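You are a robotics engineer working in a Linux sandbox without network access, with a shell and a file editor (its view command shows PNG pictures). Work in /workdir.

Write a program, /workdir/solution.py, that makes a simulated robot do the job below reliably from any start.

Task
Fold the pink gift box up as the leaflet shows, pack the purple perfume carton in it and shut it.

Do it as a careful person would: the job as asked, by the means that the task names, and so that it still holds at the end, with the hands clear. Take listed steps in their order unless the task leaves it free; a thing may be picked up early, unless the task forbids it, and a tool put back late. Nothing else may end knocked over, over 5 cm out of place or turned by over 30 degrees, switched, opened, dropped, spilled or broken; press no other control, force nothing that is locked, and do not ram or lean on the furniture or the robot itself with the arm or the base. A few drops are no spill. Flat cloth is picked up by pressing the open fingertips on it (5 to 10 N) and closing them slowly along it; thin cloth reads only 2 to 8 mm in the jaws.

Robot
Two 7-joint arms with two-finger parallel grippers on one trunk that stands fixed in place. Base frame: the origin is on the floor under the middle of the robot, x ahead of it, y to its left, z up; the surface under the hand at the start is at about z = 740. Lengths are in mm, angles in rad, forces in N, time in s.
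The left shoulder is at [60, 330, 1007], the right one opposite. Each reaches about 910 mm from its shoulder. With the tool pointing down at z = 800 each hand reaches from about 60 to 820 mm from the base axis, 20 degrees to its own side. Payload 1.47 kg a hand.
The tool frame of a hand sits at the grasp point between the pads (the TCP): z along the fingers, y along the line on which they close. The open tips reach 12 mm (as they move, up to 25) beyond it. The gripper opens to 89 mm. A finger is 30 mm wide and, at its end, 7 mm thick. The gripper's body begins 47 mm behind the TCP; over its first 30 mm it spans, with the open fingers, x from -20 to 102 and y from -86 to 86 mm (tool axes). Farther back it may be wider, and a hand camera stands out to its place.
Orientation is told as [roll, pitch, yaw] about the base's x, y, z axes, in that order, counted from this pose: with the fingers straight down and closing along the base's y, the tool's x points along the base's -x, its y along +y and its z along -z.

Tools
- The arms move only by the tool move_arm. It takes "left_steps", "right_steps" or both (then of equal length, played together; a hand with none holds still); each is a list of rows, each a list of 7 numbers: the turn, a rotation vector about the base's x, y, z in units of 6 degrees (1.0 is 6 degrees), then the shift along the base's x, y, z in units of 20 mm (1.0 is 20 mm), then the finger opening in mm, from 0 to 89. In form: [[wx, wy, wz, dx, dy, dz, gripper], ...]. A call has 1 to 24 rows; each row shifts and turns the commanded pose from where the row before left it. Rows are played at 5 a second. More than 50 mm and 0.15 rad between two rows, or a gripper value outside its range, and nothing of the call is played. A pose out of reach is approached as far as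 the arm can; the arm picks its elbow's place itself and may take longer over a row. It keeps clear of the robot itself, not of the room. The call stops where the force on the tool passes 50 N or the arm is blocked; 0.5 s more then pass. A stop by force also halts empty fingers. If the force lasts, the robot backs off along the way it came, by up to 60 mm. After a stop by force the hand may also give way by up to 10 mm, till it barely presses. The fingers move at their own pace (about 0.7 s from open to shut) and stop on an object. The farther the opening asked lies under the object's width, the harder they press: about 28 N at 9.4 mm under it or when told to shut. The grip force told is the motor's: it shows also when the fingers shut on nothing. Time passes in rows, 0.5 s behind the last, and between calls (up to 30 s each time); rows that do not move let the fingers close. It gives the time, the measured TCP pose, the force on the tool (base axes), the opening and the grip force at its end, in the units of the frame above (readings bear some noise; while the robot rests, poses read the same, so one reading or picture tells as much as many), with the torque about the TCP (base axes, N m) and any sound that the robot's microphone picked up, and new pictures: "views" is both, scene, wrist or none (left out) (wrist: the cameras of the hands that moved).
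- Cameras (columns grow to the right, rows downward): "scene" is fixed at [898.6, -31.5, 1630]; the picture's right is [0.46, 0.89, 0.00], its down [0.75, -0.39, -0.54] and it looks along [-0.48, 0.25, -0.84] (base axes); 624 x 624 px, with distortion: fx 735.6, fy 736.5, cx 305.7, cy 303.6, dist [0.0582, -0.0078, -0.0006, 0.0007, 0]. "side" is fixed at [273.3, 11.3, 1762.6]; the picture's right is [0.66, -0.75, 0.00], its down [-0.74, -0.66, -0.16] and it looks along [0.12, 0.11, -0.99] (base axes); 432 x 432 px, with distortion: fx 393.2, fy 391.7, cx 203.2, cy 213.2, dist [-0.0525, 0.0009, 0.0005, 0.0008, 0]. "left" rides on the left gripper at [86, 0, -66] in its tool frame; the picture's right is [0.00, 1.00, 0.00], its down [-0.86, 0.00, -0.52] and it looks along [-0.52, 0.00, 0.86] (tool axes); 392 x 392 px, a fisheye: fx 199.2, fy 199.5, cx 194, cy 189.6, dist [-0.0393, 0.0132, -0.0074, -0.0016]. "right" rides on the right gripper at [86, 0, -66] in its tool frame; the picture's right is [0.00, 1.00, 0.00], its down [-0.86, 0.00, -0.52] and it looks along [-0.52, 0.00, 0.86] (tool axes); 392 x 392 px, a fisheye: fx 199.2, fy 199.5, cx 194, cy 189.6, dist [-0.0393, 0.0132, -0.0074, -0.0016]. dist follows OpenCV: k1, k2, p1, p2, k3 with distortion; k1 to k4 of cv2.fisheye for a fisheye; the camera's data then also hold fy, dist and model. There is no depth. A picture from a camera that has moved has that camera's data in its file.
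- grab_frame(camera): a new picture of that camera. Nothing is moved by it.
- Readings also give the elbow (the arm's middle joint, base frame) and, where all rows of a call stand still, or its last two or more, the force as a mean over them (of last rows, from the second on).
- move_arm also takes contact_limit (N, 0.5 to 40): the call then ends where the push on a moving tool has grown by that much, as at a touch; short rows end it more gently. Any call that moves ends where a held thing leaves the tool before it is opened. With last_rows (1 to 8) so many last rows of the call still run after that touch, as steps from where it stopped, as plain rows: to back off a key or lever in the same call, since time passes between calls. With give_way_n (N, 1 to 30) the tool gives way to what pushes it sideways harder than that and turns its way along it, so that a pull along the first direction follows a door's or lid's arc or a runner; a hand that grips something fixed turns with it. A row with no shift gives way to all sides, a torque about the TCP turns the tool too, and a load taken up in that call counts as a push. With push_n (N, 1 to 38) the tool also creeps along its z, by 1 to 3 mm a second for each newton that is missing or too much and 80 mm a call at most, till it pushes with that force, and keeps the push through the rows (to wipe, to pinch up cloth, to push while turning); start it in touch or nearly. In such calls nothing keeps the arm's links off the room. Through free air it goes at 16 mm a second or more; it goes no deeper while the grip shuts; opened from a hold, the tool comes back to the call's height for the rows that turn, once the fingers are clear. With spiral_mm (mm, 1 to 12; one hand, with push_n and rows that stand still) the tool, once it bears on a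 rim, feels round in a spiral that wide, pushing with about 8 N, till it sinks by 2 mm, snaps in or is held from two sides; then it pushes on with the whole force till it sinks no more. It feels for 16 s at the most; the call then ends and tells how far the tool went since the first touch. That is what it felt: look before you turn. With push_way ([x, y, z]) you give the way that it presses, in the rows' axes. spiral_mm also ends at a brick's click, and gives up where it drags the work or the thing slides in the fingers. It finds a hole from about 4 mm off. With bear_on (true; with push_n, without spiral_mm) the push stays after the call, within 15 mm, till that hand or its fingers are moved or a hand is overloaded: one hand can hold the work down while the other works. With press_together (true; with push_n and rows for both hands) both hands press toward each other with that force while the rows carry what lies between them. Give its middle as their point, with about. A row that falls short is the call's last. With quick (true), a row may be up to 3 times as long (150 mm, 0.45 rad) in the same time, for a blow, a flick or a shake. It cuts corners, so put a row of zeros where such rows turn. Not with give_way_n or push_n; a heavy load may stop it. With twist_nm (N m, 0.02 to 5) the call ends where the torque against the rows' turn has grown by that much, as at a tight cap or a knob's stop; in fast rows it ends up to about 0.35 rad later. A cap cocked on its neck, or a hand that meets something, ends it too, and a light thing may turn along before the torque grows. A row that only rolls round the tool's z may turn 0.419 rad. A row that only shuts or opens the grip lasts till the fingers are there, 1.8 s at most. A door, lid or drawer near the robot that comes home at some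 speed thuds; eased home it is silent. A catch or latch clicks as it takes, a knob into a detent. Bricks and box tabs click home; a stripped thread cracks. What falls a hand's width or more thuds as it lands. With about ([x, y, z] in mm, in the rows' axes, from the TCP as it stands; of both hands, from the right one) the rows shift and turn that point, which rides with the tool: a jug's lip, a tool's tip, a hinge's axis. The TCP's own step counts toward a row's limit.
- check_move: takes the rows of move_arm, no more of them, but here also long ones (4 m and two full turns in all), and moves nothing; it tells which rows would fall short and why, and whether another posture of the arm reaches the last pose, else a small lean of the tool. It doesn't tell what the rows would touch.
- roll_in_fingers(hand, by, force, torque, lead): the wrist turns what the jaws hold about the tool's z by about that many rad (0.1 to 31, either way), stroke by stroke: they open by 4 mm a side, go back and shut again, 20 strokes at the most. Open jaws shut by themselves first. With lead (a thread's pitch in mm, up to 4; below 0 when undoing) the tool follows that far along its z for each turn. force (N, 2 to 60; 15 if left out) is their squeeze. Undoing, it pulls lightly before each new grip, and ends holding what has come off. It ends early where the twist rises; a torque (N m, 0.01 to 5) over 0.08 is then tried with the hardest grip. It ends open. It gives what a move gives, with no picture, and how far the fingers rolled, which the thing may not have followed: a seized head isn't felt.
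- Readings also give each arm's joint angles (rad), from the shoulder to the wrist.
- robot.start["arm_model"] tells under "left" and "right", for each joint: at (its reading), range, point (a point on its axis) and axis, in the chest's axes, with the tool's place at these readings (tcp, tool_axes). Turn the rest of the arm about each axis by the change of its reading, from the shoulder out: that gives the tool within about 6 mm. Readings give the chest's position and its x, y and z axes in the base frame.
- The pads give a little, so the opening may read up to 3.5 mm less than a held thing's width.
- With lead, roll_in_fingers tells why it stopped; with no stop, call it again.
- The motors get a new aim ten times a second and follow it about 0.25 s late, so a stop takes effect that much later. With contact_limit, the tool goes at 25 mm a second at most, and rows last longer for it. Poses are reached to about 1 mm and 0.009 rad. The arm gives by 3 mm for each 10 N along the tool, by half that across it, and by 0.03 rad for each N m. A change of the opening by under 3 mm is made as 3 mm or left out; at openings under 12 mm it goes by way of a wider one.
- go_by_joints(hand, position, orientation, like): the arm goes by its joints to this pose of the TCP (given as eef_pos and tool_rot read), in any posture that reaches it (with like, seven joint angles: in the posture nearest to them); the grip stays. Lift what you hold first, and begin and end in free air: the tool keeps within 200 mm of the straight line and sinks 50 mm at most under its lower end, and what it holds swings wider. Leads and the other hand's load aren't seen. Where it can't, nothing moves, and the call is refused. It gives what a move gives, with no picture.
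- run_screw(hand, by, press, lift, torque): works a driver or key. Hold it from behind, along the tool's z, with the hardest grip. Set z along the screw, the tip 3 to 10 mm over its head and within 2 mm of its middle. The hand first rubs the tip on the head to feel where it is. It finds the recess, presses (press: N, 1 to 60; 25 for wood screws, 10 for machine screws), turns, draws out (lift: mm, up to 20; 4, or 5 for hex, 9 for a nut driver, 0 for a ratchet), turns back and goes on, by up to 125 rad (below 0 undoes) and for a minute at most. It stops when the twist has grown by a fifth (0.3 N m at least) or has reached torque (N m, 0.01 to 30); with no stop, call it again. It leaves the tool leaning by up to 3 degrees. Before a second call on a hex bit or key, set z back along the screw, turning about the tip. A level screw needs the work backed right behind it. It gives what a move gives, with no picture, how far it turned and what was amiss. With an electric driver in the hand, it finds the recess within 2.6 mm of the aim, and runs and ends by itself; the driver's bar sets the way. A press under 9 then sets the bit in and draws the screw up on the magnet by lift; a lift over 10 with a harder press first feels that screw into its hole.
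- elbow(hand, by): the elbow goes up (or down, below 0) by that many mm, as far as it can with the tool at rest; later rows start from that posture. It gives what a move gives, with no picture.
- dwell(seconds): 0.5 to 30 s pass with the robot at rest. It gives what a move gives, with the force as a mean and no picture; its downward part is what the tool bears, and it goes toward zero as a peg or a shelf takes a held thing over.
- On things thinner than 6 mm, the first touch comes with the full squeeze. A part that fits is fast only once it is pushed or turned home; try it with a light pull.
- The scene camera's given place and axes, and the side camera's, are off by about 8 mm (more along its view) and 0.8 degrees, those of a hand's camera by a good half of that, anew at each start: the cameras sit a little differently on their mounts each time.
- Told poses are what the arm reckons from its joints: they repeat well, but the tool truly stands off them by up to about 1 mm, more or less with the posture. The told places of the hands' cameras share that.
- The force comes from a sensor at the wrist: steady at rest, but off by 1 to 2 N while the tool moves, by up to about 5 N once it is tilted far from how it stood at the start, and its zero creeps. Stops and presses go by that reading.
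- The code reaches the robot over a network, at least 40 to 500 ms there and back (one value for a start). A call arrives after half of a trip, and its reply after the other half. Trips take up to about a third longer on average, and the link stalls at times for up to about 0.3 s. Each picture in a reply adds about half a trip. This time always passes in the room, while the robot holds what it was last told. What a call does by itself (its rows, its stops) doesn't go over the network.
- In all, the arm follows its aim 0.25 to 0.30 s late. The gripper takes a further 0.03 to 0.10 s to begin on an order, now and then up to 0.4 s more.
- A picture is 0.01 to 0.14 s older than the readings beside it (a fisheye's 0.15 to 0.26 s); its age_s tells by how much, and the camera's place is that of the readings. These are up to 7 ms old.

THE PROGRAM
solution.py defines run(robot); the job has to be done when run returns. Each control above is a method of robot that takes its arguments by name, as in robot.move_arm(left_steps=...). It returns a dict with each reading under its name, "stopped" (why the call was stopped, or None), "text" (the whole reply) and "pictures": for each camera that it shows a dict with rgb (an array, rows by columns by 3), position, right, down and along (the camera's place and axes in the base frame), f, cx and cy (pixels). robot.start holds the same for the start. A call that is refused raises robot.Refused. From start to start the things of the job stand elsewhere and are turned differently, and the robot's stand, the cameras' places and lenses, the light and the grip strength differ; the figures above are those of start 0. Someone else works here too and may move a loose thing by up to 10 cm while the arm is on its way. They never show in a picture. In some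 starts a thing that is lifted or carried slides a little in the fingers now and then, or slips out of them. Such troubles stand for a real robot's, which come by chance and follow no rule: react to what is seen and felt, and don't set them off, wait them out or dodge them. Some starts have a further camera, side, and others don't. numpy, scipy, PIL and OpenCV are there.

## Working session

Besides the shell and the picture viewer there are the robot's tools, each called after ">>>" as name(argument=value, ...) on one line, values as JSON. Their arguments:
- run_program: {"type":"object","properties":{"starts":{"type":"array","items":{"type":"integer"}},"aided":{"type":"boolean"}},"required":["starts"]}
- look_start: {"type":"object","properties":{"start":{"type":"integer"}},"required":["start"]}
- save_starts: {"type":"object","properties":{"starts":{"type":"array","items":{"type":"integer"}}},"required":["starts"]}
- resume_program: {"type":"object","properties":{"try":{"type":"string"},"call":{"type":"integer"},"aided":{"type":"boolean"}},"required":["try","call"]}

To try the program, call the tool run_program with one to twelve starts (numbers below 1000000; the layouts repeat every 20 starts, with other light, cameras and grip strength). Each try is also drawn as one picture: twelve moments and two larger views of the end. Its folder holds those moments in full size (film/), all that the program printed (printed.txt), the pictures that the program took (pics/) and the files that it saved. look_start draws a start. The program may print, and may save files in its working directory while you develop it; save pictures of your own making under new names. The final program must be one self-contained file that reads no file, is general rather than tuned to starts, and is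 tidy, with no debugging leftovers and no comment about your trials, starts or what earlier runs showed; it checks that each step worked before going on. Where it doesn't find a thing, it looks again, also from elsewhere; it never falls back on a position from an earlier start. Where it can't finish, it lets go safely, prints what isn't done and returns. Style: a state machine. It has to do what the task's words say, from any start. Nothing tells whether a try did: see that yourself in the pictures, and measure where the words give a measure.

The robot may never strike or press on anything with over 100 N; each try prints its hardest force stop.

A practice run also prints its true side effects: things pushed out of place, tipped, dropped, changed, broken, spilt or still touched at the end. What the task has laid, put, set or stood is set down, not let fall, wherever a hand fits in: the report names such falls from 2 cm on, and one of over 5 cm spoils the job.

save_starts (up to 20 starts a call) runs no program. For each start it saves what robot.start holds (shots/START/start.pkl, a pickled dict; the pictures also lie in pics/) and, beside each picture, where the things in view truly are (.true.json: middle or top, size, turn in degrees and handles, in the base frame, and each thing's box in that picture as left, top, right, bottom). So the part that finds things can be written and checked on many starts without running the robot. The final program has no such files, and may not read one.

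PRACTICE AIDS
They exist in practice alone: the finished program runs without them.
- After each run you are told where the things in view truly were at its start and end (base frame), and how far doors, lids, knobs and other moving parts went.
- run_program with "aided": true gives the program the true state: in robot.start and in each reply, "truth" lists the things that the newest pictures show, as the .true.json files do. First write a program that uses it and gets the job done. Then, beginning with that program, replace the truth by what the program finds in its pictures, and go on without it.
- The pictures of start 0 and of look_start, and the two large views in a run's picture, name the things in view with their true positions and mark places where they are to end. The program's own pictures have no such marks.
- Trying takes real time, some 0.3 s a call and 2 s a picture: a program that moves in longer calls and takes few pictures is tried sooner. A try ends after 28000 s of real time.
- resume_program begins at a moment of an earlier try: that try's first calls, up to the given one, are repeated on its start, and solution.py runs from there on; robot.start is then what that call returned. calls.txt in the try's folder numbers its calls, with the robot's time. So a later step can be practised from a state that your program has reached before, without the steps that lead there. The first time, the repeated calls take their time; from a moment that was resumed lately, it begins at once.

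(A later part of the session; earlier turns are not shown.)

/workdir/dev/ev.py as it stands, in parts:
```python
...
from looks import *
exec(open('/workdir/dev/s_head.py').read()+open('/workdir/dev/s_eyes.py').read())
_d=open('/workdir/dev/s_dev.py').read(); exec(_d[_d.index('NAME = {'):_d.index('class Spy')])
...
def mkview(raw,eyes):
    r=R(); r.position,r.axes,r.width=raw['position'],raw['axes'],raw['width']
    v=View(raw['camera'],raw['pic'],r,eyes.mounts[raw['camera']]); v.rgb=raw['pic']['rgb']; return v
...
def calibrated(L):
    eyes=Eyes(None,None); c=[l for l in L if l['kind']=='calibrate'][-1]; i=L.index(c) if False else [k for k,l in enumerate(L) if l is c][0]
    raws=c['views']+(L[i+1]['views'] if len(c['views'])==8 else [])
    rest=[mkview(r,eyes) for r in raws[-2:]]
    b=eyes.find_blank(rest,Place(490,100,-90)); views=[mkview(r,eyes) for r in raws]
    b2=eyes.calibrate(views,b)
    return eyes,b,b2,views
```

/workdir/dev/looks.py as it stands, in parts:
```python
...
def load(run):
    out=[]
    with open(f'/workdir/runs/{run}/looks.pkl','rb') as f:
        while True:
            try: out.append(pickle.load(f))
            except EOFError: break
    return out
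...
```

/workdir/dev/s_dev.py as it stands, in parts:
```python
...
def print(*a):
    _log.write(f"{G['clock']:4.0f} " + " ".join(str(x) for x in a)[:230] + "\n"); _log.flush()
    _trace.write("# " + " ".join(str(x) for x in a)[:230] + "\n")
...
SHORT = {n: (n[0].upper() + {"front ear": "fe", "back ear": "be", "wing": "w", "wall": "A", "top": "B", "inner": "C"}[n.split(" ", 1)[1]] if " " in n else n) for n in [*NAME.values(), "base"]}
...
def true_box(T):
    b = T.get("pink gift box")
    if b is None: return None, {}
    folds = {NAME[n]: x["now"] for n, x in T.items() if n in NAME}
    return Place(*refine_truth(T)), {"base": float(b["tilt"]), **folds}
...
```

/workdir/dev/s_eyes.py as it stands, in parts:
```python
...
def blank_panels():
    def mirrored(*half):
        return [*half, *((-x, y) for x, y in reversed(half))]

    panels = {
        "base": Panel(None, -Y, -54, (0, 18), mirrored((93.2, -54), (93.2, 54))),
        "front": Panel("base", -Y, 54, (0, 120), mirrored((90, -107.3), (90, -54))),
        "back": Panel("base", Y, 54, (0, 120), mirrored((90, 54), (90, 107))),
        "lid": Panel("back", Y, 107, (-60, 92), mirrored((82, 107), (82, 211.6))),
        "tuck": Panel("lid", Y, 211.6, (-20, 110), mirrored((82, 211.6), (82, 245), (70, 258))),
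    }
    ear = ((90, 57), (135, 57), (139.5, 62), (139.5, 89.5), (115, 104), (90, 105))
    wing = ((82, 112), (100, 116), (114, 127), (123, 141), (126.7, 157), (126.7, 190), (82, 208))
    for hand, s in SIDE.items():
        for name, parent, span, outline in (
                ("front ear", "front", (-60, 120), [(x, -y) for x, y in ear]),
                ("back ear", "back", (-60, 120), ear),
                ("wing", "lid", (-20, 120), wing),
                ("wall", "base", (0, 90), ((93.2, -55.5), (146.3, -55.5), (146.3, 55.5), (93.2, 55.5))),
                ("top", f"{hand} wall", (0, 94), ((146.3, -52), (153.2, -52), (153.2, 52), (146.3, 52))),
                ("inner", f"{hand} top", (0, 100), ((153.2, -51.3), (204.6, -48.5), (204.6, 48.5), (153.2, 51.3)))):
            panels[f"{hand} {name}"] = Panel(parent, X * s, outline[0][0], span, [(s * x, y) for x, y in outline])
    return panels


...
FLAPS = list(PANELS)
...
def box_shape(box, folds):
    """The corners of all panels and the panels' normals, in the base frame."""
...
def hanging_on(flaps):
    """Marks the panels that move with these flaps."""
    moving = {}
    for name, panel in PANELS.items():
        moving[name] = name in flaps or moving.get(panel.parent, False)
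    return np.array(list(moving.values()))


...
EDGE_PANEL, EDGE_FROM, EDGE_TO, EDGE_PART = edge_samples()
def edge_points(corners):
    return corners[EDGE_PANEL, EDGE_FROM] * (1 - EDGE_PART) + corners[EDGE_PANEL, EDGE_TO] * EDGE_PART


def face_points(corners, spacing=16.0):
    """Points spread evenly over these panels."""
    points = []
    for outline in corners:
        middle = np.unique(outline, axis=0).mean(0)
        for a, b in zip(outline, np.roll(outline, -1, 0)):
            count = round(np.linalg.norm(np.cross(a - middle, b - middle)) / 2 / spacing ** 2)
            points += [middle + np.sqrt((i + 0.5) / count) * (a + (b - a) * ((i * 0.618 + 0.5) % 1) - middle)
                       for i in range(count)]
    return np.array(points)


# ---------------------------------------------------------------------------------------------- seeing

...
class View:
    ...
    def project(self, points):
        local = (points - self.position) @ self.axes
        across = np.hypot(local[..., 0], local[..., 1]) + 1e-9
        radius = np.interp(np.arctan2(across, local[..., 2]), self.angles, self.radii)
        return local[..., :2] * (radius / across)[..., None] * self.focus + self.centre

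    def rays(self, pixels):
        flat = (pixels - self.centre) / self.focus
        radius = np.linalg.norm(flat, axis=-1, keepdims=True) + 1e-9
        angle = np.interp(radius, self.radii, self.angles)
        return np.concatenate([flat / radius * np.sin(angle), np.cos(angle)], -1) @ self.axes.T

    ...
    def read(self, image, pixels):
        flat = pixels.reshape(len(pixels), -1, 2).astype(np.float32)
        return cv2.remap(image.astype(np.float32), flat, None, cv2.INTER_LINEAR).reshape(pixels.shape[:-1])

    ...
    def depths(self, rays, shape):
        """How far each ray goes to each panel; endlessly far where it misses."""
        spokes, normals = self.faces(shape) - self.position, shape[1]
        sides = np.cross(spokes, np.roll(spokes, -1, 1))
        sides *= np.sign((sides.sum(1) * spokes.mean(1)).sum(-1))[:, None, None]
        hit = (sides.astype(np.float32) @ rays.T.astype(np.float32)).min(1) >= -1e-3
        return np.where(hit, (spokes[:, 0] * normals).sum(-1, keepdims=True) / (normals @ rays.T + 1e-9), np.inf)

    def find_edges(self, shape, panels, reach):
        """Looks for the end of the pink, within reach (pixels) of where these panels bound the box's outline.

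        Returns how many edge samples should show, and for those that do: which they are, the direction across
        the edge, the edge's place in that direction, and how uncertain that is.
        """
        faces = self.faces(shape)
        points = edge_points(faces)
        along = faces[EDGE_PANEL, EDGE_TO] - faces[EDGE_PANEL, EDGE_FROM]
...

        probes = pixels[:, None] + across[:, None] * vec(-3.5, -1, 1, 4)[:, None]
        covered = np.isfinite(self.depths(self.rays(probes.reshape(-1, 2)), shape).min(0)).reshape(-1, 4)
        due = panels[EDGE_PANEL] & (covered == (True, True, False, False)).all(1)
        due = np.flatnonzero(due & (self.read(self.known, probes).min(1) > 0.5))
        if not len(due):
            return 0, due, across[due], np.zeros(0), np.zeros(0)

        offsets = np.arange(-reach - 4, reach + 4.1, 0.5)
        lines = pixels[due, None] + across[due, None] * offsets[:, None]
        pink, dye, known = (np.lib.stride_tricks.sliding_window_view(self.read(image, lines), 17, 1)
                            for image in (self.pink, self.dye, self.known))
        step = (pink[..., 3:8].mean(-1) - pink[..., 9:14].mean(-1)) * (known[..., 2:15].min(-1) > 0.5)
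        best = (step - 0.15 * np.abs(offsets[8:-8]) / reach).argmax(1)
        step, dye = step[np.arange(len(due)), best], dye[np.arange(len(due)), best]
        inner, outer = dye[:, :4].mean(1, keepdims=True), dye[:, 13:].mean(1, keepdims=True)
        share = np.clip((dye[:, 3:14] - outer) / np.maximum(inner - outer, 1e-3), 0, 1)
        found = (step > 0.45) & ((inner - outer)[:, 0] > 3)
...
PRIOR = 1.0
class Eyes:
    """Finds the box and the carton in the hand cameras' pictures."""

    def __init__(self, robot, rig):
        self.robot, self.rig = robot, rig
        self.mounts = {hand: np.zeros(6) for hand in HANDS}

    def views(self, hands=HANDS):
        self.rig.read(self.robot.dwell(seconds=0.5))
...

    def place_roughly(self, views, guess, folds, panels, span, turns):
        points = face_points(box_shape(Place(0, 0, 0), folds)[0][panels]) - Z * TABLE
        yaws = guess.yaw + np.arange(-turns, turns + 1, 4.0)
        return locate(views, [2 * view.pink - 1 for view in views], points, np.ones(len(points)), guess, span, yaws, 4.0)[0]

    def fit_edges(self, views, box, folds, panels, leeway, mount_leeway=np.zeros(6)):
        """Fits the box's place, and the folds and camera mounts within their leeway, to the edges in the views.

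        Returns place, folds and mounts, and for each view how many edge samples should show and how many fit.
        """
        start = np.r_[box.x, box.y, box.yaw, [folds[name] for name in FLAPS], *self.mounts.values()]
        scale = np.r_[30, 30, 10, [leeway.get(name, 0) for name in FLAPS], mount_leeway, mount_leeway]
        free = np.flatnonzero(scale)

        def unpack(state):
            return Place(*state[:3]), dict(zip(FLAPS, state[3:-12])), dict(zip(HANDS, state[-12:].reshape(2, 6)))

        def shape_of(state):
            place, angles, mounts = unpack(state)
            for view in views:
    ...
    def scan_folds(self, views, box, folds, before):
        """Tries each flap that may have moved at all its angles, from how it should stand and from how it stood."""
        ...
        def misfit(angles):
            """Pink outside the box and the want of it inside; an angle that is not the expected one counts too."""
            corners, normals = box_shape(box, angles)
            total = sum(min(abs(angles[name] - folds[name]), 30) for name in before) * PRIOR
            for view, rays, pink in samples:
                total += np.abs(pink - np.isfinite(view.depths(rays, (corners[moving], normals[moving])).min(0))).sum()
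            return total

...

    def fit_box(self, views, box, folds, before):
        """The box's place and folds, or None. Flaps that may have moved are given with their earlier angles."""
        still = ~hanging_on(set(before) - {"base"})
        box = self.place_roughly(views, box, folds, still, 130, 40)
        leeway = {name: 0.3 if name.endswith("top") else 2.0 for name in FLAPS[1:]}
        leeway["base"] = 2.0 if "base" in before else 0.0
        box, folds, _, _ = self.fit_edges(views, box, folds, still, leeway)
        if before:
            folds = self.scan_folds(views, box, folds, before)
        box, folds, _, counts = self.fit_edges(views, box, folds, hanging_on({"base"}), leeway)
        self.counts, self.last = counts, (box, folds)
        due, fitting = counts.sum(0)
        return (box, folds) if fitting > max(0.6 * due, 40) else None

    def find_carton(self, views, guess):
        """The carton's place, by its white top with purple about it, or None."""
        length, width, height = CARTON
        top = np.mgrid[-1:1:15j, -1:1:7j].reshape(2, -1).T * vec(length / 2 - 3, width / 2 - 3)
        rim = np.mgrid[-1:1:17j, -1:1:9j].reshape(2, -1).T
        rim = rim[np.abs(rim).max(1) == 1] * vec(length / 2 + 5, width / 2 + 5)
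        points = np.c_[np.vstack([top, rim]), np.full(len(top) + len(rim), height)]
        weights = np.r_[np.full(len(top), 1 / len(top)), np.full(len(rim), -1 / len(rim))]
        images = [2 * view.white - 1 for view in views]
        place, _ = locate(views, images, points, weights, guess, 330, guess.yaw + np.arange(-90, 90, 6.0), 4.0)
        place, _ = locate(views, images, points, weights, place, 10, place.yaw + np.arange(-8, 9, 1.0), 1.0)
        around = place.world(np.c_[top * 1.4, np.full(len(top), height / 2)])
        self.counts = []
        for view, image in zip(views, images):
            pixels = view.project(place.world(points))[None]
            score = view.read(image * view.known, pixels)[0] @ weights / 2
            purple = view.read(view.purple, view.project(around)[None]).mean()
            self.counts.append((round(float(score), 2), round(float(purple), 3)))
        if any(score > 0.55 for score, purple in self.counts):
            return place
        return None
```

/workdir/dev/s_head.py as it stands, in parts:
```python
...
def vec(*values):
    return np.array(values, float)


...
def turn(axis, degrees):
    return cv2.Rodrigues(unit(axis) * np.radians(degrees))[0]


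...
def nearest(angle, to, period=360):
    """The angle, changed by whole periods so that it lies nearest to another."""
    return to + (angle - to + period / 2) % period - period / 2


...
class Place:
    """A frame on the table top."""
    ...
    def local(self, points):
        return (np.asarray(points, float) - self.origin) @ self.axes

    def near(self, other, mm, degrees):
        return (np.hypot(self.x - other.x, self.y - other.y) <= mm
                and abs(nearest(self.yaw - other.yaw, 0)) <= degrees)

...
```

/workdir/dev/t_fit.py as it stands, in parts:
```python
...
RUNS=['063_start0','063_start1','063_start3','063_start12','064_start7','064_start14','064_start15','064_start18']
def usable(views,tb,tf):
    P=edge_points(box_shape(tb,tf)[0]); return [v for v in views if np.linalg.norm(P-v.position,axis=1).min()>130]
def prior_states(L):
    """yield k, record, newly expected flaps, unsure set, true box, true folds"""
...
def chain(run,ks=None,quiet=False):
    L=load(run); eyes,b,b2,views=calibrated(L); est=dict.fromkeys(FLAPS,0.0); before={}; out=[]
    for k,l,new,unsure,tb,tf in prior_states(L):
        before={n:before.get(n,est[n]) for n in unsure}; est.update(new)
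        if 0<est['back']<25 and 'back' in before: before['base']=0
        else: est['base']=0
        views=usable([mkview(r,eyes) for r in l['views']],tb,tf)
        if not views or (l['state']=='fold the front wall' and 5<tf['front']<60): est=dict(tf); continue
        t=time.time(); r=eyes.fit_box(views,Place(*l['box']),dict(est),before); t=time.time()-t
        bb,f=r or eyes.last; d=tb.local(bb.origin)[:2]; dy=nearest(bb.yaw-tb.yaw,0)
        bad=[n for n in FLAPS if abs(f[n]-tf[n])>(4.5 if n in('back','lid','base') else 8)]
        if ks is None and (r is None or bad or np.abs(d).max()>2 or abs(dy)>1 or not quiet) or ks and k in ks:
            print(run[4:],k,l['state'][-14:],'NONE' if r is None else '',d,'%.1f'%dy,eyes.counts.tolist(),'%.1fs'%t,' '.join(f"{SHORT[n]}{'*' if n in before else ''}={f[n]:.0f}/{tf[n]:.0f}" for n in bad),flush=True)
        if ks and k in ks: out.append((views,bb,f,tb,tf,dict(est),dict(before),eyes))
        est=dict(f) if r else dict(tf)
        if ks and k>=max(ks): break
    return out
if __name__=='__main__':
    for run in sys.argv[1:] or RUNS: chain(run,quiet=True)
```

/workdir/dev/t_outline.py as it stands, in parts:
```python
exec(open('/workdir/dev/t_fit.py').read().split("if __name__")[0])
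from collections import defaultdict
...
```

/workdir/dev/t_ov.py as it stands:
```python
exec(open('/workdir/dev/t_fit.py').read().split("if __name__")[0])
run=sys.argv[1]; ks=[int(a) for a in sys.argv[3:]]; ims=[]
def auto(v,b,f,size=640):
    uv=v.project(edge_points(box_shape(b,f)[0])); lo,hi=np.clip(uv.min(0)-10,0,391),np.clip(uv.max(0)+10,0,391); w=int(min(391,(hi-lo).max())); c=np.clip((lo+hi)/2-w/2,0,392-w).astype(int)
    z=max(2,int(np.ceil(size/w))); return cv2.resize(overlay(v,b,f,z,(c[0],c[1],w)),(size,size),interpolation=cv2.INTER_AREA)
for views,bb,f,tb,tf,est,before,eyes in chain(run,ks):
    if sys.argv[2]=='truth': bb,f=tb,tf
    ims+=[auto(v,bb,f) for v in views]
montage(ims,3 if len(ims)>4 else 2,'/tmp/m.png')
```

```bash
cd /workdir; python3 - <<'EOF'
p='dev/s_eyes.py'; s=open(p).read()
s=s.replace("mirrored((82, 211.6), (82, 245), (70, 258))","mirrored((78.5, 211.6), (77.2, 241), (69.5, 253.7), (60, 258.6))")
s=s.replace("ear = ((90, 57), (135, 57), (139.5, 62), (139.5, 89.5), (115, 104), (90, 105))","ear = ((90, 57), (135, 57), (140.2, 62.7), (140.2, 89.2), (115, 103.8), (90, 105))")
s=s.replace("wing = ((82, 112), (100, 116), (114, 127), (123, 141), (126.7, 157), (126.7, 190), (82, 208))","wing = ((82, 110.5), (98, 115.5), (111.5, 128.5), (120.5, 143), (126.5, 157), (126.3, 189.5), (82, 206.3))")
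a=s.index("def face_points("); b=s.index("# ---------------------------------------------------------------------------------------------- seeing")
s=s[:a]+s[b:]
a=s.index("    def find_edges("); b=s.index("        offsets = np.arange(-reach - 4")
s=s[:a]+'''    def outline(self, shape, panels):
        """The edge samples of these panels that bound the box's outline.

        Returns which they are, their points, the direction across the edge, and pixels from inside to outside.
        """
        faces = self.faces(shape)
        points = edge_points(faces)
        along = faces[EDGE_PANEL, EDGE_TO] - faces[EDGE_PANEL, EDGE_FROM]
        pixels = self.project(points)
        across = (self.project(points + along * 0.01) - pixels) @ vec((0, 1), (-1, 0))
        across /= np.linalg.norm(across, axis=-1, keepdims=True) + 1e-9
        inward = self.project(points + (faces.mean(1)[EDGE_PANEL] - points) * 0.01) - pixels
        across *= -np.sign((across * inward).sum(-1, keepdims=True))
        probes = pixels[:, None] + across[:, None] * vec(-3.5, -1, 1, 4)[:, None]
        covered = np.isfinite(self.depths(self.rays(probes.reshape(-1, 2)), shape).min(0)).reshape(-1, 4)
        samples = np.flatnonzero(panels[EDGE_PANEL] & (covered == (True, True, False, False)).all(1))
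        return samples, points[samples], across[samples], probes[samples]

    def find_edges(self, shape, panels, reach):
        """Looks for the end of the pink, within reach (pixels) of where these panels bound the box's outline.

        Returns how many edge samples should show, and for those that do: which they are, the direction across
        the edge, the edge's place in that direction, and how uncertain that is.
        """
        samples, points, across, probes = self.outline(shape, panels)
        if not len(samples):
            return 0, samples, across, np.zeros(0), np.zeros(0)
        due, pixels = self.read(self.known, probes).min(1) > 0.5, self.project(points)
'''+s[b:]
a=s.index("        lines = pixels[due, None]"); b=s.index("class Eyes:")
s=s[:a]+'''        lines = pixels[:, None] + across[:, None] * offsets[:, None]
        pink, dye, known = (np.lib.stride_tricks.sliding_window_view(self.read(image, lines), 17, 1)
                            for image in (self.pink, self.dye, self.known))
        step = (pink[..., 3:8].mean(-1) - pink[..., 9:14].mean(-1)) * (known[..., 2:15].min(-1) > 0.5)
        best = (step - 0.15 * np.abs(offsets[8:-8]) / reach).argmax(1)
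        step, dye = step[np.arange(len(best)), best], dye[np.arange(len(best)), best]
        inner, outer = dye[:, :4].mean(1, keepdims=True), dye[:, 13:].mean(1, keepdims=True)
        share = np.clip((dye[:, 3:14] - outer) / np.maximum(inner - outer, 1e-3), 0, 1)
        found = due & (step > 0.45) & ((inner - outer)[:, 0] > 3)
        place = (across * pixels).sum(-1) + offsets[8 + best] + (share.sum(1) - 5.5) / 2
        noise = np.hypot(0.4, 0.6 * self.focus[0] / np.linalg.norm(points - self.position, axis=-1))
        return due.sum(), samples[found], across[found], place[found], noise[found]


# Weighted points in a thing's frame, and the image of a view in which they are looked up.
Pattern = namedtuple("Pattern", "view image points weights")


def locate(patterns, guess, span, yaws, step):
    """Tries patterns at all places within span of a guess, and returns the place where they score best."""
    shifts = int(span / step)
    size = shifts + int(max(np.linalg.norm(pattern.points[:, :2], axis=1).max() for pattern in patterns) / step) + 2
    grid = np.moveaxis(np.mgrid[-size:size + 1, -size:size + 1, :1][..., 0], 0, -1) * step + guess.origin
    points, weights, layers = [], [], []
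    for view, image, *pattern in patterns:
        heights = np.round(pattern[0][:, 2] / 8) * 8
        seen = {z: view.read(image * view.known, view.project(grid + Z * z)) for z in set(heights)}
        points, weights, layers = [*points, *pattern[0]], [*weights, *pattern[1]], layers + [seen[z] for z in heights]
    distance = np.hypot(*np.mgrid[-shifts:shifts + 1, -shifts:shifts + 1]) / shifts
    best, best_score = None, -np.inf
    for yaw in yaws:
        cells = np.round((points @ turn(Z, yaw).T)[:, :2] / step).astype(int) + size - shifts
        score = sum(np.float32(weight) * layer[i:i + 2 * shifts + 1, j:j + 2 * shifts + 1]
                    for (i, j), layer, weight in zip(cells, layers, weights))
        score = score / np.abs(weights).sum() - 0.02 * distance
        i, j = np.unravel_index(score.argmax(), score.shape)
        if score[i, j] > best_score:
            best = Place(guess.x + (i - shifts) * step, guess.y + (j - shifts) * step, nearest(yaw, -90))
            best_score = score[i, j]
    return best


PRIOR = 1.0
'''+s[b:]
a=s.index("    def place_roughly("); b=s.index("    def fit_edges(")
s=s[:a]+'''    def place_roughly(self, views, guess, folds, panels, span, turns):
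        """The place at which there is most pink just inside these panels' outline, and least just outside."""
        patterns = []
        for view in views:
            _, points, _, probes = (part[::2] for part in view.outline(box_shape(guess, folds), panels))
            ranges = np.linalg.norm(points - view.position, axis=-1)[:, None, None]
            beside = guess.local(view.position + view.rays(probes[:, ::3]) * ranges).reshape(-1, 3)
            patterns.append(Pattern(view, 2 * view.pink - 1, beside, np.tile((1, -1), len(points))))
        return locate(patterns, guess, span, guess.yaw + np.arange(-turns, turns + 1, 3.0), 4.0)

'''+s[b:]
s=s.replace("scale = np.r_[30, 30, 10,","scale = np.r_[4, 4, 2,")
a=s.index("    def fit_box("); b=s.index("    def find_carton(")
s=s[:a]+'''    def fit_box(self, views, box, folds, before):
        """The box's place and folds, or None. Flaps that may have moved are given with their earlier angles."""
        still = ~hanging_on(set(before) - {"base"})
        leeway = {name: 0.3 if name.endswith("top") else 2.0 for name in FLAPS[1:]}
        leeway["base"] = 2.0 if "base" in before else 0.0
        rough = self.place_roughly(views, box, folds, still, 130, 42)
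        box, folds, _, _ = self.fit_edges(views, box if rough.near(box, 8, 4) else rough, folds, still, leeway)
        if before:
            folds = self.scan_folds(views, box, folds, before)
        box, folds, _, counts = self.fit_edges(views, box, folds, hanging_on({"base"}), leeway)
        self.counts, self.last = counts, (box, folds)
        due, fitting = counts.sum(0)
        return (box, folds) if fitting > max(0.6 * due, 40) else None

'''+s[b:]
open(p,'w').write(s)
p='dev/t_fit.py'; s=open(p).read()
s=s.replace("bad=[n for n in FLAPS if abs","bad=[n for n in true_box(l['truth'])[1] if abs")
open(p,'w').write(s)
EOF
dev/tf | grep -v "^start[013]\b\|^start12" | cut -c1-170
```

```text
start7 20 the right ears  [ 1.1 -2.7] 0.3 [[208, 192]] 0.2s 
start7 27  the left side  [ 0.2 -0.9] -0.2 [[173, 164], [216, 167]] 0.6s LC*=98/86
start7 28 the right side  [ 0.5 -0.8] -0.3 [[192, 142]] 0.2s LC=98/86
start7 29 the right side  [0.1 0.8] -1.0 [[190, 141]] 0.3s LC=98/86
start7 30 the right side  [-1.8  4.8] -3.0 [[172, 117]] 0.3s LC=98/86
start7 31 the right side  [-0.4 -1. ] -0.8 [[182, 176], [188, 135]] 0.5s LC=97/86
start7 32 the right wing  [-0.4 -1.4] 0.2 [[166, 141]] 0.2s LC=97/86
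start7 33 the right wing  [-1.  -1.2] 0.2 [[171, 165], [182, 161]] 0.4s LC=96/86
start7 34  the left wing  [-0.7 -0.9] -0.6 [[161, 154]] 0.2s LC=96/86
start7 35  the left wing  [-0.3 -1.5] -0.3 [[171, 163], [166, 137]] 0.4s Lfe=81/90 LC=96/86
start7 36  the tuck flap  [ 0.3 -1.9] -0.6 [[158, 152]] 0.2s LC=97/86
start7 37  the tuck flap  [-1.2 -1.1] -0.7 [[215, 202], [211, 164]] 0.4s Lfe=81/90 LC=96/86
start7 40 ack the carton  [-1.2 -1.1] -0.7 [[211, 204]] 0.2s Lfe=81/90
start7 41 ack the carton  [-0.2 -1.1] -0.6 [[209, 203], [209, 177]] 0.3s Lfe=81/90 LC=97/86
start7 43 shut the lid  [-0.7 -0.6] -0.5 [[169, 155], [170, 158]] 0.5s Lfe=81/90 LC=97/86
start14 19 the right ears  [ 1.8 -2.5] 0.7 [[195, 174]] 0.2s 
start14 26  the left side  [ 0.  -0.2] 0.1 [[173, 160], [188, 151]] 0.5s LC*=97/85
start14 27 the right side  [0.  2.8] -1.1 [[179, 135]] 0.2s LC=97/86
start14 28 the right side  [-0.4  3.4] -1.3 [[166, 148]] 0.2s LC=97/86
start14 29 the right side  [-2.2  6.1] -4.1 [[154, 123]] 0.3s LC=97/86
start14 30 the right side  [-0.3 -0. ] -0.7 [[151, 140], [161, 125]] 0.5s LC=95/86
start14 31 the right wing  [-0.   0.7] -0.8 [[155, 122]] 0.2s LC=95/86
start14 32 the right wing  [-0.3  0.2] -0.4 [[149, 137], [157, 116]] 0.4s LC=95/86
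start14 33  the left wing  [0.1 0.5] -0.3 [[141, 129]] 0.2s LC=95/86
start14 34  the left wing  [-0.3 -0.1] -0.3 [[145, 133], [146, 105]] 0.4s Rfe=81/90 LC=96/86
start14 35  the tuck flap  [-1.   0.5] -0.2 [[139, 128]] 0.2s Rfe=81/90 LC=96/86
start14 36  the tuck flap  [ 0.6 -0.1] -0.3 [[179, 169], [183, 141]] 0.4s LC=95/86
start14 40 ack the carton  [-0.5  0.7] -0.3 [[189, 181], [175, 132]] 0.3s Lfe=81/90 LC=96/86
start14 42 shut the lid  [-0.3 -0.6] 0.0 [[172, 162], [168, 121]] 0.4s Rfe=81/90 Lfe=81/90 LC=95/86 Lbe=81/90
start15 17 the right ears  [0.7 3.1] -1.0 [[217, 185]] 0.2s 
start15 24  the left side  [0.4 0.1] 0.4 [[176, 168], [214, 153]] 0.5s LC*=97/86
start15 25 the right side  [1.  2.8] -0.6 [[183, 153]] 0.2s LC=97/86
start15 26 the right side  [-0.3  1.7] -0.8 [[180, 153]] 0.2s LC=97/86
start15 27 the right side  [-1.2  2.8] -1.6 [[162, 119]] 0.3s LC=97/86
start15 28 the right side  [-0.4  0.2] -0.4 [[163, 154], [194, 131]] 0.5s LC=96/86
start15 29 the right wing  [-0.1  0.4] -0.5 [[184, 129]] 0.2s LC=96/86 Rfe=81/90
start15 30 the right wing  [-0.6  0.3] 0.1 [[147, 141], [184, 129]] 0.4s Rfe=80/90 LC=96/86
start15 31  the left wing  [-0.9  0.7] 0.6 [[144, 140]] 0.2s Rfe=80/90 Lfe=81/90 LC=95/86
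start15 32  the left wing  [-0.6 -0.3] -0.3 [[144, 139], [163, 111]] 0.4s Rfe=79/90 Lfe=81/90 LC=96/86
start15 33  the tuck flap  [-0.4  0.4] 0.2 [[138, 131]] 0.2s Rfe=79/90 Lfe=81/90 LC=96/86
start15 34  the tuck flap  [-0.  -1.5] -0.8 [[190, 174], [221, 158]] 0.4s Rfe=79/90 Lfe=81/90 LC=95/86
start15 37 ack the carton  [-0.9 -0.4] -0.2 [[192, 175]] 0.2s Rfe=79/90 lid=-22/-29 Lfe=81/90
start15 38 ack the carton  [-0.9 -0.5] -0.5 [[200, 182], [199, 146]] 0.3s Rfe=80/90 Lfe=81/90 LC=96/86
start15 40 shut the lid  [-1.5 -0.1] 0.0 [[189, 178], [185, 165]] 0.4s Rfe=78/90 Lfe=80/90 LC=97/86 lid*=87/92
start18 20 the right ears  [ 0.4 -3. ] 1.0 [[189, 183]] 0.2s 
start18 26  the left side  [-1.2  0.2] 1.2 [[176, 149]] 0.3s 
start18 27  the left side  [-0.3 -1. ] 0.4 [[162, 140], [182, 148]] 0.5s LC*=99/86
start18 28 the right side  [ 1.4 -3. ] 1.4 [[167, 164]] 0.2s LC=99/86
start18 29 the right side  [ 1.2 -2.8] 1.5 [[167, 164]] 0.2s LC=99/86
start18 30 the right side  [ 1.2 -4.2] 1.8 [[151, 140]] 0.3s LC=99/86
start18 31 the right side  [-1.  -1.1] 0.5 [[160, 150], [153, 118]] 0.5s LC=98/86
start18 32 the right wing  [-0.6 -1.2] -0.5 [[159, 125]] 0.2s LC=98/86
start18 33 the right wing  [-1.2 -0.9] 0.1 [[166, 133], [155, 120]] 0.4s LC=96/86
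start18 34  the left wing  [-1.2  1.2] 1.2 [[160, 143]] 0.2s LC=97/86
start18 35  the left wing  [-2. -0.] 0.2 [[161, 144], [139, 103]] 0.4s LC=97/86
start18 36  the tuck flap  [-0.8  0.8] 1.0 [[152, 126]] 0.2s LC=96/86
start18 37  the tuck flap  [-1.5  0.1] 0.3 [[180, 144], [166, 115]] 0.4s Lfe=81/90 LC=97/86
start18 41 ack the carton  [-1.4 -0.7] 0.5 [[181, 146], [167, 125]] 0.3s Rfe=81/90 LC=97/86
start18 43 shut the lid  [-0.7 -1.2] 0.4 [[168, 135], [169, 137]] 0.4s Lfe=81/90 Rfe=81/90 LC=99/86 Rbe=81/90
```

```bash
cd /workdir; python3 - <<'EOF'
p='dev/s_eyes.py'; s=open(p).read()
s=s.replace("mirrored((93.2, -54), (93.2, 54))","mirrored((94.7, -55.5), (94.7, 55.5))")
s=s.replace('(0, 100), ((153.2, -51.3)','(0, 88), ((153.2, -51.3)')
open(p,'w').write(s)
EOF
python3 dev/t_ov.py 064_start14 fit 19 27 29; cp /tmp/m.png /tmp/m1.png;  python3 dev/t_ov.py 064_start14 truth 19 27 29 >/dev/null; python3 - <<'EOF'
import cv2,numpy as np
a,b=cv2.imread('/tmp/m1.png'),cv2.imread('/tmp/m.png')
f=lambda m:np.hstack([m[:640,:640],m[:640,640:],m[640:,:640]])
cv2.imwrite('/tmp/m.png',np.vstack([f(a),f(b)]))
EOF
```

```text
start14 19 the right ears  [ 1.7 -2.2] 0.6 [[195, 176]] 0.2s 
start14 27 the right side  [0.3 0.7] -0.2 [[175, 134]] 0.2s 
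start14 29 the right side  [-3.   7.5] -4.0 [[148, 123]] 0.3s 
```

View /tmp/m.png

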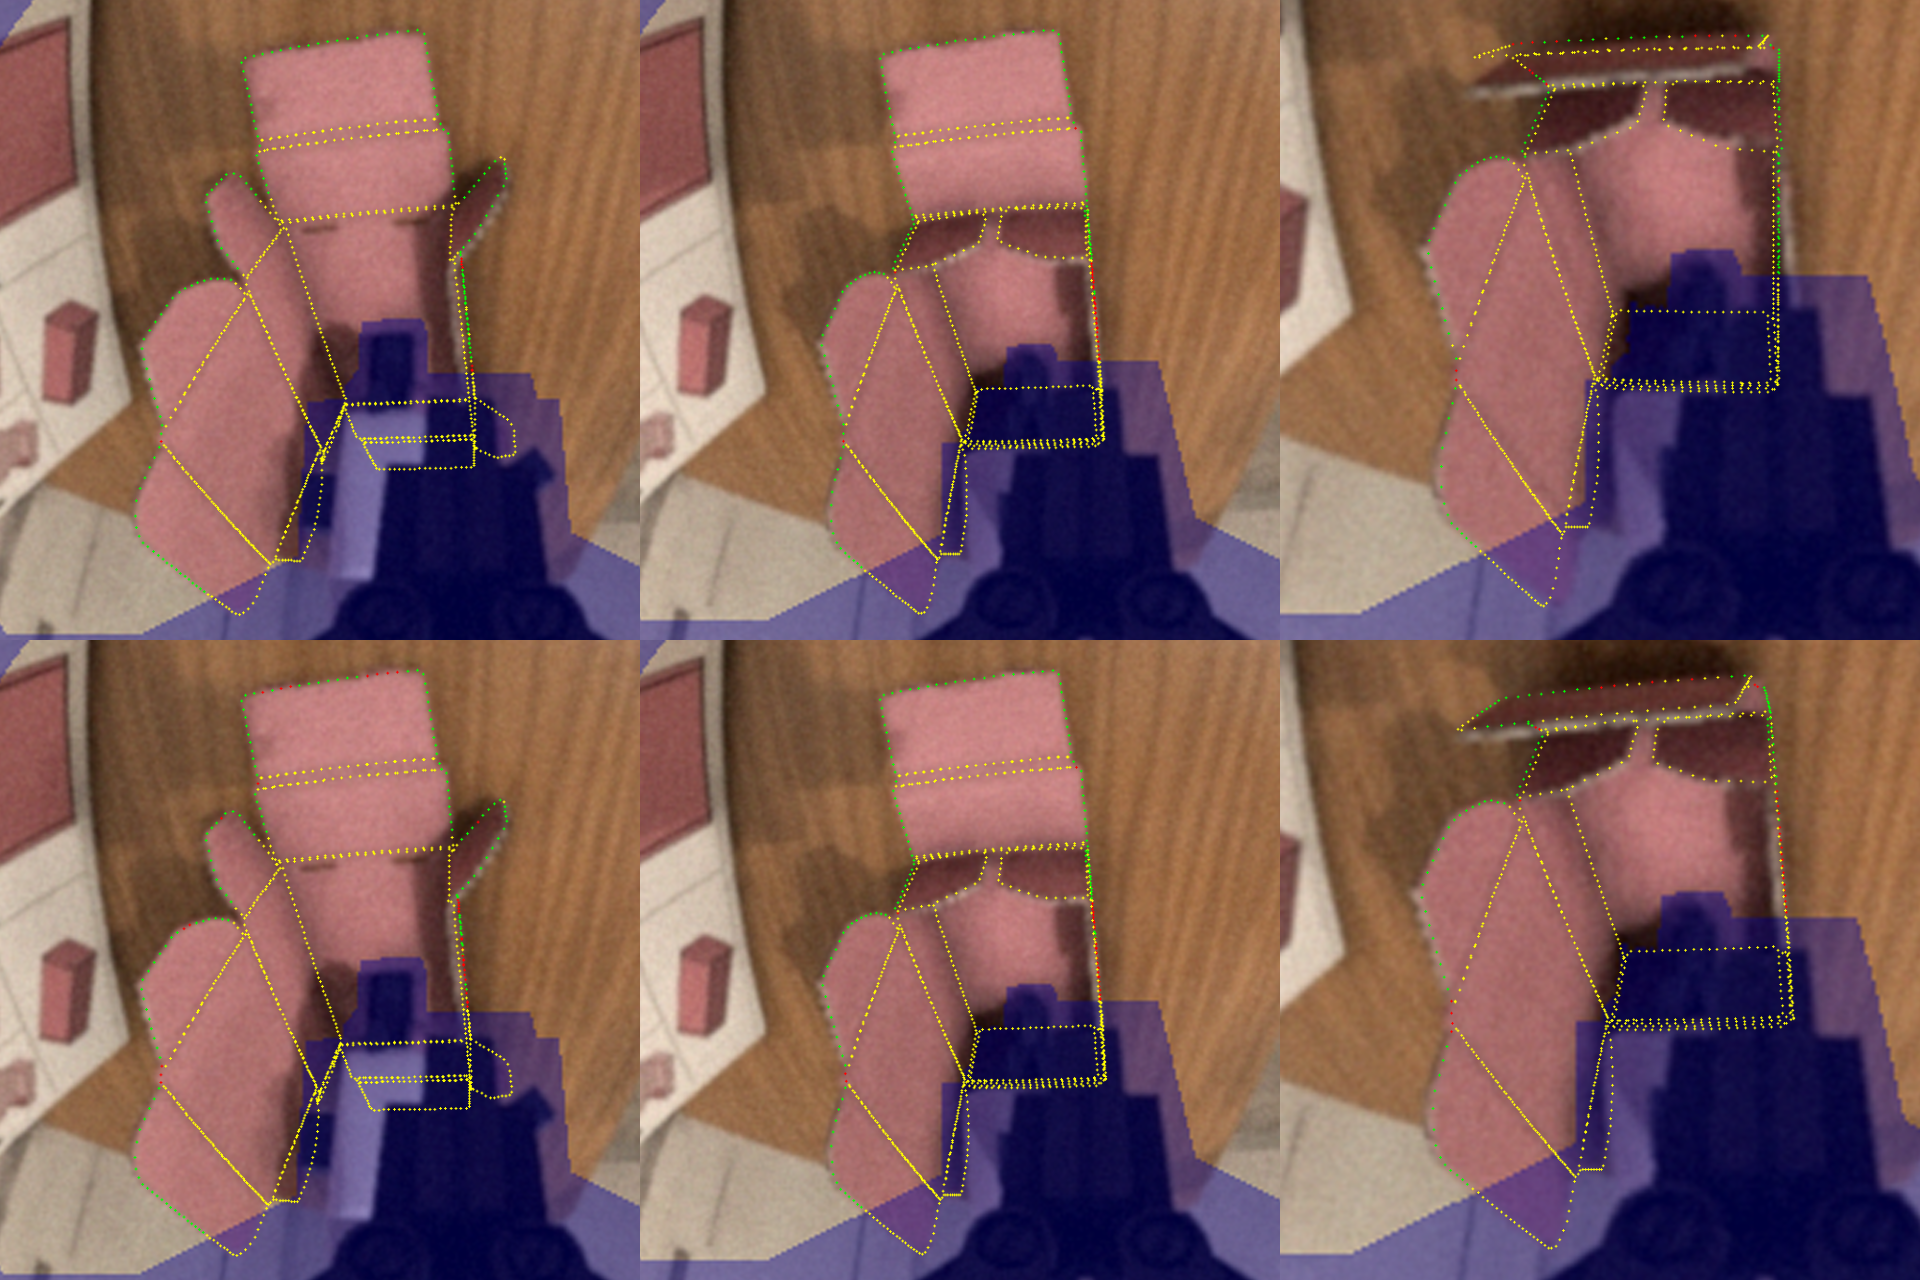

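```bash
cd /workdir; cat > /tmp/p.py <<'EOF'
exec(open('/workdir/dev/t_fit.py').read().split("if __name__")[0])
from collections import defaultdict
D=defaultdict(list)
for run in RUNS:
    n=Counter()
    for l in load(run):
        if l['kind']!='box': continue
        tb,tf=true_box(l['truth']); b=Place(*l['box']); n[l['state']]+=1; d=b.local(tb.origin)
        D[l['state'],n[l['state']]].append('%.0f,%.0f,%.0f'%(d[0],d[1],nearest(tb.yaw-b.yaw,0)))
for k,v in D.items(): print(k[0][-16:],k[1],'  '.join(v).replace('-0','0'))
EOF
python3 /tmp/p.py
```

```text
find the things 1 0,0,0  0,0,0  0,0,0  0,0,0  0,0,0  0,0,0  0,0,0  0,0,0
 the carton away 1 0,0,0  0,0,0  0,0,0  0,0,0  0,0,0  0,0,0  0,0,0
se the back wall 1 0,0,0  0,0,0  0,0,0  0,0,0  0,0,0  0,0,0  0,0,0  0,0,0
se the back wall 2 -2,-2,1  -6,-3,0  -5,-4,0  -4,-3,0  -4,-5,0  -12,2,-1  -6,-2,0  -2,-4,0
raise the lid 1 0,0,0  0,0,0  0,0,0  0,0,0  0,0,0  0,0,0  0,-1,0  0,0,0
raise the lid 2 6,-8,0  3,-4,0  6,-5,0  6,-6,0  8,-7,0  1,-8,0  1,-2,0  5,-2,0
o the work place 1 0,0,0  -1,0,0  0,-1,0  0,1,0  0,0,0  0,0,0  1,0,0  0,-1,0
o the work place 2 2,-1,0  0,-3,0  0,-3,0  -1,-1,1  1,-3,0  0,-3,1  0,-2,0  -3,-2,0
ld the back wall 1 -1,-9,0  0,-4,0  0,-9,0  0,-7,0  -1,-3,0  0,-8,0  -1,-5,0  -1,-8,0
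ld the back wall 2 -2,-2,2  -1,9,0  -1,5,0  0,3,0  -1,4,0  -1,4,0  -3,9,0
ld the back wall 3 -1,-1,0
turn the blank 1 8,-10,-10  7,8,-4  5,5,-9  5,7,-2  12,0,-4  2,-3,-17
turn the blank 2 6,5,6  0,5,-2
turn the blank 3 6,-1,3
d the front wall 1 0,0,0  0,1,0  0,1,0  0,1,0  0,0,0  -1,1,0
d the front wall 2 0,11,3  1,12,3  3,7,2  2,0,3  2,-4,2  3,4,2
d the front wall 3 -1,-2,0  -2,-2,0  -1,-2,1  -1,-2,0  -1,0,1  0,-1,1
d the front wall 4 0,0,0  0,0,0
d the front wall 5 -1,-3,0  -1,-3,0
d the front wall 6 0,0,0  0,-1,0
d the front wall 7 2,5,2  1,4,2
d the front wall 8 -1,-2,1  -1,-1,0
d the right ears 1 0,0,0  0,0,0  0,0,0  0,0,0  0,0,0  0,0,0
d the right ears 2 0,-1,0  -1,0,0  -1,-1,0  0,-1,0  -1,0,0  -1,-1,0
ld the left ears 1 0,0,0  0,0,0  0,0,0  0,0,0  0,0,0  0,0,0
ld the left ears 2 2,-2,0  2,-2,0  2,-2,0  2,-2,0  2,-2,0  2,-2,0
ld the left side 1 -1,0,0  0,0,0  0,0,0  0,0,0  0,0,0  0,0,0
ld the left side 2 1,0,0  1,0,0  0,1,0  0,0,0  0,1,0  0,0,0
ld the left side 3 0,1,0  0,0,0  -1,0,0  0,1,0  0,0,0  0,0,0
ld the left side 4 -2,-2,1  -1,-2,0  0,0,0  -1,-2,0  -1,-2,0  -1,0,0
d the right side 1 0,0,0  0,0,0  0,0,0  0,0,0  0,0,0  0,0,0
d the right side 2 -1,0,0  -1,1,0  0,0,0  -2,0,0  0,1,0  -1,0,0
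d the right side 3 0,0,0  0,0,0  0,0,0  0,0,0  0,0,0  0,1,0
d the right side 4 4,-3,0  -1,-1,0  3,-4,0  3,-1,0  5,-3,0  3,-2,-1
d the right wing 1 -1,0,0  0,1,0  0,0,0  -1,0,0  -1,1,0  0,0,0
d the right wing 2 0,0,0  1,0,0  0,0,0  0,-1,0  0,-1,0  -1,0,0
ld the left wing 1 1,1,0  -1,1,0  0,0,0  1,0,0  -1,-1,0  1,0,0
ld the left wing 2 0,0,0  1,-1,0  0,1,0  0,1,0  0,1,0  0,0,0
ld the tuck flap 1 -1,0,0  1,-1,0  1,1,0  0,0,0  0,0,0  -1,-1,0
ld the tuck flap 2 0,0,0  -1,0,0  1,0,0  0,0,0  1,0,0  0,0,0
pack the carton 1 0,0,0  0,0,0  0,0,0  0,0,0  0,0,0  0,0,0
pack the carton 2 -1,1,0  0,1,0  -1,0,0  0,0,0  0,0,0  0,1,0
shut the lid 1 -186,-29,83  -5,-38,-10  -4,-5,3  -1,-2,0  -3,-2,-2  -4,-2,-2
shut the lid 2 18,24,-1
shut the lid 3 -2,19,2
shut the lid 4 -1,4,1
```

```bash
cd /workdir; python3 - <<'EOF'
p='dev/s_eyes.py'; s=open(p).read()
s=s.replace('''        samples = np.flatnonzero(panels[EDGE_PANEL] & (covered == (True, True, False, False)).all(1))
''','''        samples = np.flatnonzero(panels[EDGE_PANEL] & (covered == (True, True, False, False)).all(1))
        ranges = np.linalg.norm(points - self.position, axis=-1)
        close = np.linalg.norm(pixels[samples, None] - pixels, axis=-1) < 3
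        samples = samples[~(close & (ranges < ranges[samples, None] - 20)).any(1)]     # a grey cut edge lies before it
''')
s=s.replace("scale = np.r_[4, 4, 2,","scale = np.r_[vec(1, 1, 0.4) * leeway.get(\"place\", 10),")
s=s.replace('''    def fit_box(self, views, box, folds, before):''','''    def fit_box(self, views, box, folds, before, slip):''')
s=s.replace('''        box, folds, _, _ = self.fit_edges(views, box if rough.near(box, 8, 4) else rough, folds, still, leeway)
''','''        if rough.near(box, 8, 4):
            leeway["place"] = slip
        else:
            box = rough
        box, folds, _, _ = self.fit_edges(views, box, folds, still, leeway)
''')
open(p,'w').write(s)
p='dev/t_fit.py'; s=open(p).read()
s=s.replace("t=time.time(); r=eyes.fit_box(views,Place(*l['box']),dict(est),before)","""guess=Place(*l['box'])
        if lasttb is not None and guess.near(lasttb,0.1,0.1): guess=lastbb
        t=time.time(); r=eyes.fit_box(views,guess,dict(est),before,5 if len(views)>1 or 'work' in l['state'] or 'wall' in l['state'][:20] and 'fold' in l['state'] else 0.7)""")
s=s.replace("before={}; out=[]","before={}; out=[]; lasttb=None")
s=s.replace("        est=dict(f) if r else dict(tf)\n","        est=dict(f) if r else dict(tf); lasttb,lastbb=tb,bb\n")
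s=s.replace("if abs(f[n]-tf[n])>(4.5","if not ('ear' in n and tf['left wall']>80) and abs(f[n]-tf[n])>(4.5")
open(p,'w').write(s)
EOF
dev/tf | cut -c1-150
```

```text
start3 27  the left ears  [-1.  -2.1] -0.6 [[183, 159]] 0.3s 
start3 29  the left side  [1.5 9.7] 2.7 [[187, 113]] 0.3s 
start3 48 shut the lid NONE [  53.9 -114. ] -86.5 [[228, 29]] 0.4s base=0/6 tuck*=88/-7 lid*=90/8
start3 49 shut the lid NONE [-39.6 -29.2] -90.3 [[236, 60], [170, 53]] 0.6s lid*=-0/49 tuck*=110/34
start3 50 shut the lid NONE [-40.6 -31.3] -89.8 [[214, 55], [140, 32]] 0.6s lid*=-6/50 tuck*=54/20
start3 51 shut the lid NONE [-41.  -32.1] -89.5 [[176, 57], [140, 31]] 0.6s lid*=-4/52 tuck*=52/32
start7 30 the right side  [-0.8  2.4] -1.7 [[129, 92]] 0.4s 
start14 29 the right side  [-2.3  5.1] -2.6 [[119, 96]] 0.4s 
start12 8 turn the blank NONE [0.5 1.8] -0.2 [[270, 149], [273, 174]] 0.5s 
start12 9 turn the blank NONE [ 1.4 -1.3] 0.1 [[285, 238], [277, 52]] 0.5s 
start12 10  the back wall  [2.6 1. ] -0.2 [[211, 178]] 0.3s 
start12 12 raise the lid  [-0.  -2.4] 0.1 [[205, 188]] 0.4s 
start12 15 the work place NONE [ 0.2 -1.7] -0.1 [[239, 170], [231, 73]] 0.5s 
start12 16  the back wall  [2.  1.5] -0.2 [[207, 151]] 0.3s 
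start12 17  the back wall NONE [ 0.4 -1.7] 0.8 [[253, 172], [234, 85]] 0.7s 
start12 25 the front wall NONE [-0.2 -1.9] 1.2 [[272, 217], [239, 57]] 0.7s Rfe*=-50/-40
start12 26 the right ears  [1.5 1.2] 1.1 [[156, 121]] 0.3s 
start12 27 the right ears NONE [1.3 2.2] -0.0 [[255, 66], [237, 195]] 0.7s 
start12 28  the left ears  [-0.6 -5.6] -0.1 [[179, 148]] 0.3s 
start12 29  the left ears NONE [2.5 1.7] 0.3 [[255, 61], [235, 192]] 0.7s 
start12 30  the left side  [ 0.  -1.3] 1.5 [[163, 115]] 0.3s 
start12 31  the left side  [-1.1 -1.3] 1.2 [[161, 143]] 0.4s front=74/88
start12 32  the left side  [-1.5 -2.3] 1.2 [[147, 130]] 0.4s front=74/87
start12 33  the left side NONE [-2.6  0.2] 0.5 [[218, 143], [168, 69]] 0.7s LA*=81/90
start12 34 the right side  [-1.8  3.4] -0.3 [[191, 140]] 0.3s back=82/88
start12 35 the right side  [-0.1  2.5] -0.4 [[191, 170]] 0.4s 
start12 36 the right side  [0.5 2.4] -0.6 [[180, 159]] 0.4s 
start12 38 the right wing  [0.4 3.3] -0.6 [[142, 129]] 0.3s 
start12 39 the right wing  [-0.9  2.6] -0.8 [[245, 103], [250, 211]] 0.6s LA=80/90
start12 40  the left wing NONE [-1.5  0.1] -0.3 [[155, 79]] 0.3s lid=6/-1 LA=80/90
start12 41  the left wing  [-0.7  3.8] -0.7 [[244, 120], [231, 177]] 0.6s 
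start12 42  the tuck flap  [-2.3 -2.3] 0.1 [[153, 129]] 0.3s 
start12 43  the tuck flap  [-0.2  4.3] -0.7 [[259, 131], [251, 216]] 0.6s LA=79/90 tuck*=54/45
start12 46 ack the carton  [-1.1 -1.8] 0.4 [[256, 215]] 0.4s LA=79/90
start12 47 ack the carton  [0.2 2.2] -0.6 [[257, 131], [261, 223]] 0.6s LA=79/90 tuck=55/45
start12 49 shut the lid  [-0.9 -2.4] 0.3 [[226, 179], [158, 98]] 0.7s LA=77/90 tuck*=60/43
start15 37 ack the carton  [-1.2 -1.1] -0.7 [[195, 182]] 0.3s lid=-22/-29
start15 40 shut the lid  [-3.  -0.3] 0.1 [[177, 168], [145, 94]] 0.6s 
start18 30 the right side  [-2.6  1.6] -1.5 [[121, 94]] 0.4s 
start18 40 ack the carton  [-1.6  0.1] 0.3 [[170, 145]] 0.3s lid=-22/-28
```

```bash
cd /workdir; cat > dev/t_null.py <<'EOF'
"""Pretend that each action had no effect: give the next expectation with the pictures from before it."""
exec(open('/workdir/dev/t_fit.py').read().split("if __name__")[0])
for run in sys.argv[1:]:
    if run in('063_start12',): continue
    L=load(run); eyes,b,b2,views=calibrated(L); S=list(prior_states(L))
    for i,(k,l,new,unsure,tb,tf) in enumerate(S):
        if not new or i==0: continue
        side='side' in l['state'] and tf[l['state'].split()[2]+' wall']<70
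        j=i-1
        while j>=0 and not side and len(usable([mkview(r,eyes) for r in S[j][1]['views']],S[j][4],S[j][5]))<2: j-=1
        if 'side' in l['state'] and not side: j=i-1
        k0,l0,_,_,tb0,tf0=S[j]
        views=usable([mkview(r,eyes) for r in l0['views']],tb0,tf0)
        if not views: continue
        before={n:tf0[n] for n in new}; est={**tf0,**new}
        if 0<est['back']<25 and 'back' in before: before['base']=0
        t=time.time(); r=eyes.fit_box(views,tb0,est,before,0.5 if side else 5); t=time.time()-t
        bb,f=r or eyes.last
        m=eyes.misfit(est)-eyes.misfit(tf0)
        bad=[n for n in before if abs(f[n]-tf0[n])>7]
        if bad or r is None or m<40: print(run[4:],k0,k,l['state'][-14:],'NONE' if r is None else '','margin %.0f'%m,eyes.counts.tolist(),' '.join(f"{SHORT[n]}={f[n]:.0f}/{tf0[n]:.0f}(exp {est[n]:.0f})" for n in bad),flush=True)
EOF
dev/tf t_null.py | cut -c1-170
```

```text
start3 14 16  the back wall  margin 1183 [[235, 211], [234, 220]] back=57/66(exp 90)
start3 31 32  the left side  margin 137 [[177, 167]] LB=93/0(exp 93) LC=88/26(exp 87)
start3 35 36 the right side  margin 227 [[188, 147]] RC=87/24(exp 87) RB=93/0(exp 93) RA=29/40(exp 90)
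start7 16 19 the front wall  margin 769 [[180, 158], [187, 169]] Rfe=-40/0(exp -40) Lfe=-40/1(exp -40)
start7 26 27  the left side  margin 19 [[137, 122]] LB=93/0(exp 93) LC=87/24(exp 87)
start7 30 31 the right side  margin 36 [[126, 88]] RC=87/24(exp 87) RB=93/0(exp 93)
start14 13 15  the back wall  margin 1918 [[233, 186], [224, 205]] back=57/66(exp 90)
start14 15 18 the front wall  margin 718 [[176, 155], [166, 142]] Rfe=-40/0(exp -40) Lfe=-42/1(exp -40)
start14 25 26  the left side NONE margin -216 [[165, 97]] LB=93/0(exp 93) LC=87/24(exp 87) LA=90/44(exp 90)
start14 29 30 the right side  margin 19 [[118, 99]] RC=87/24(exp 87) RB=93/0(exp 93) RA=37/44(exp 90)
start15 11 13  the back wall  margin 2098 [[233, 193], [236, 193]] back=57/66(exp 90)
start15 13 16 the front wall  margin 775 [[189, 166], [181, 150]] Lfe=-40/1(exp -40) Rfe=-40/0(exp -40)
start15 22 23  the left side  margin 638 [[166, 157]] LC=16/25(exp 24)
start15 23 24  the left side  margin 17 [[134, 122]] LB=93/0(exp 93) LC=87/24(exp 87)
start15 27 28 the right side  margin 10 [[107, 80]] RB=93/-0(exp 93) RC=87/24(exp 87)
start15 32 34  the tuck flap  margin 604 [[142, 133], [116, 97]] tuck=8/0(exp 46)
start18 14 16  the back wall  margin 1834 [[225, 193], [225, 200]] back=58/66(exp 90)
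start18 16 18 the front wall  margin 39 [[169, 150], [166, 155]] 
start18 16 19 the front wall  margin 712 [[168, 144], [164, 148]] Lfe=-40/1(exp -40) Rfe=-44/0(exp -40)
start18 26 27  the left side  margin -11 [[120, 95]] LB=93/0(exp 93) LC=87/24(exp 87)
start18 30 31 the right side  margin -12 [[95, 83]] RB=93/0(exp 93) RC=87/24(exp 87)
start18 35 37  the tuck flap  margin 603 [[118, 92], [103, 89]] tuck=11/-0(exp 46)
```

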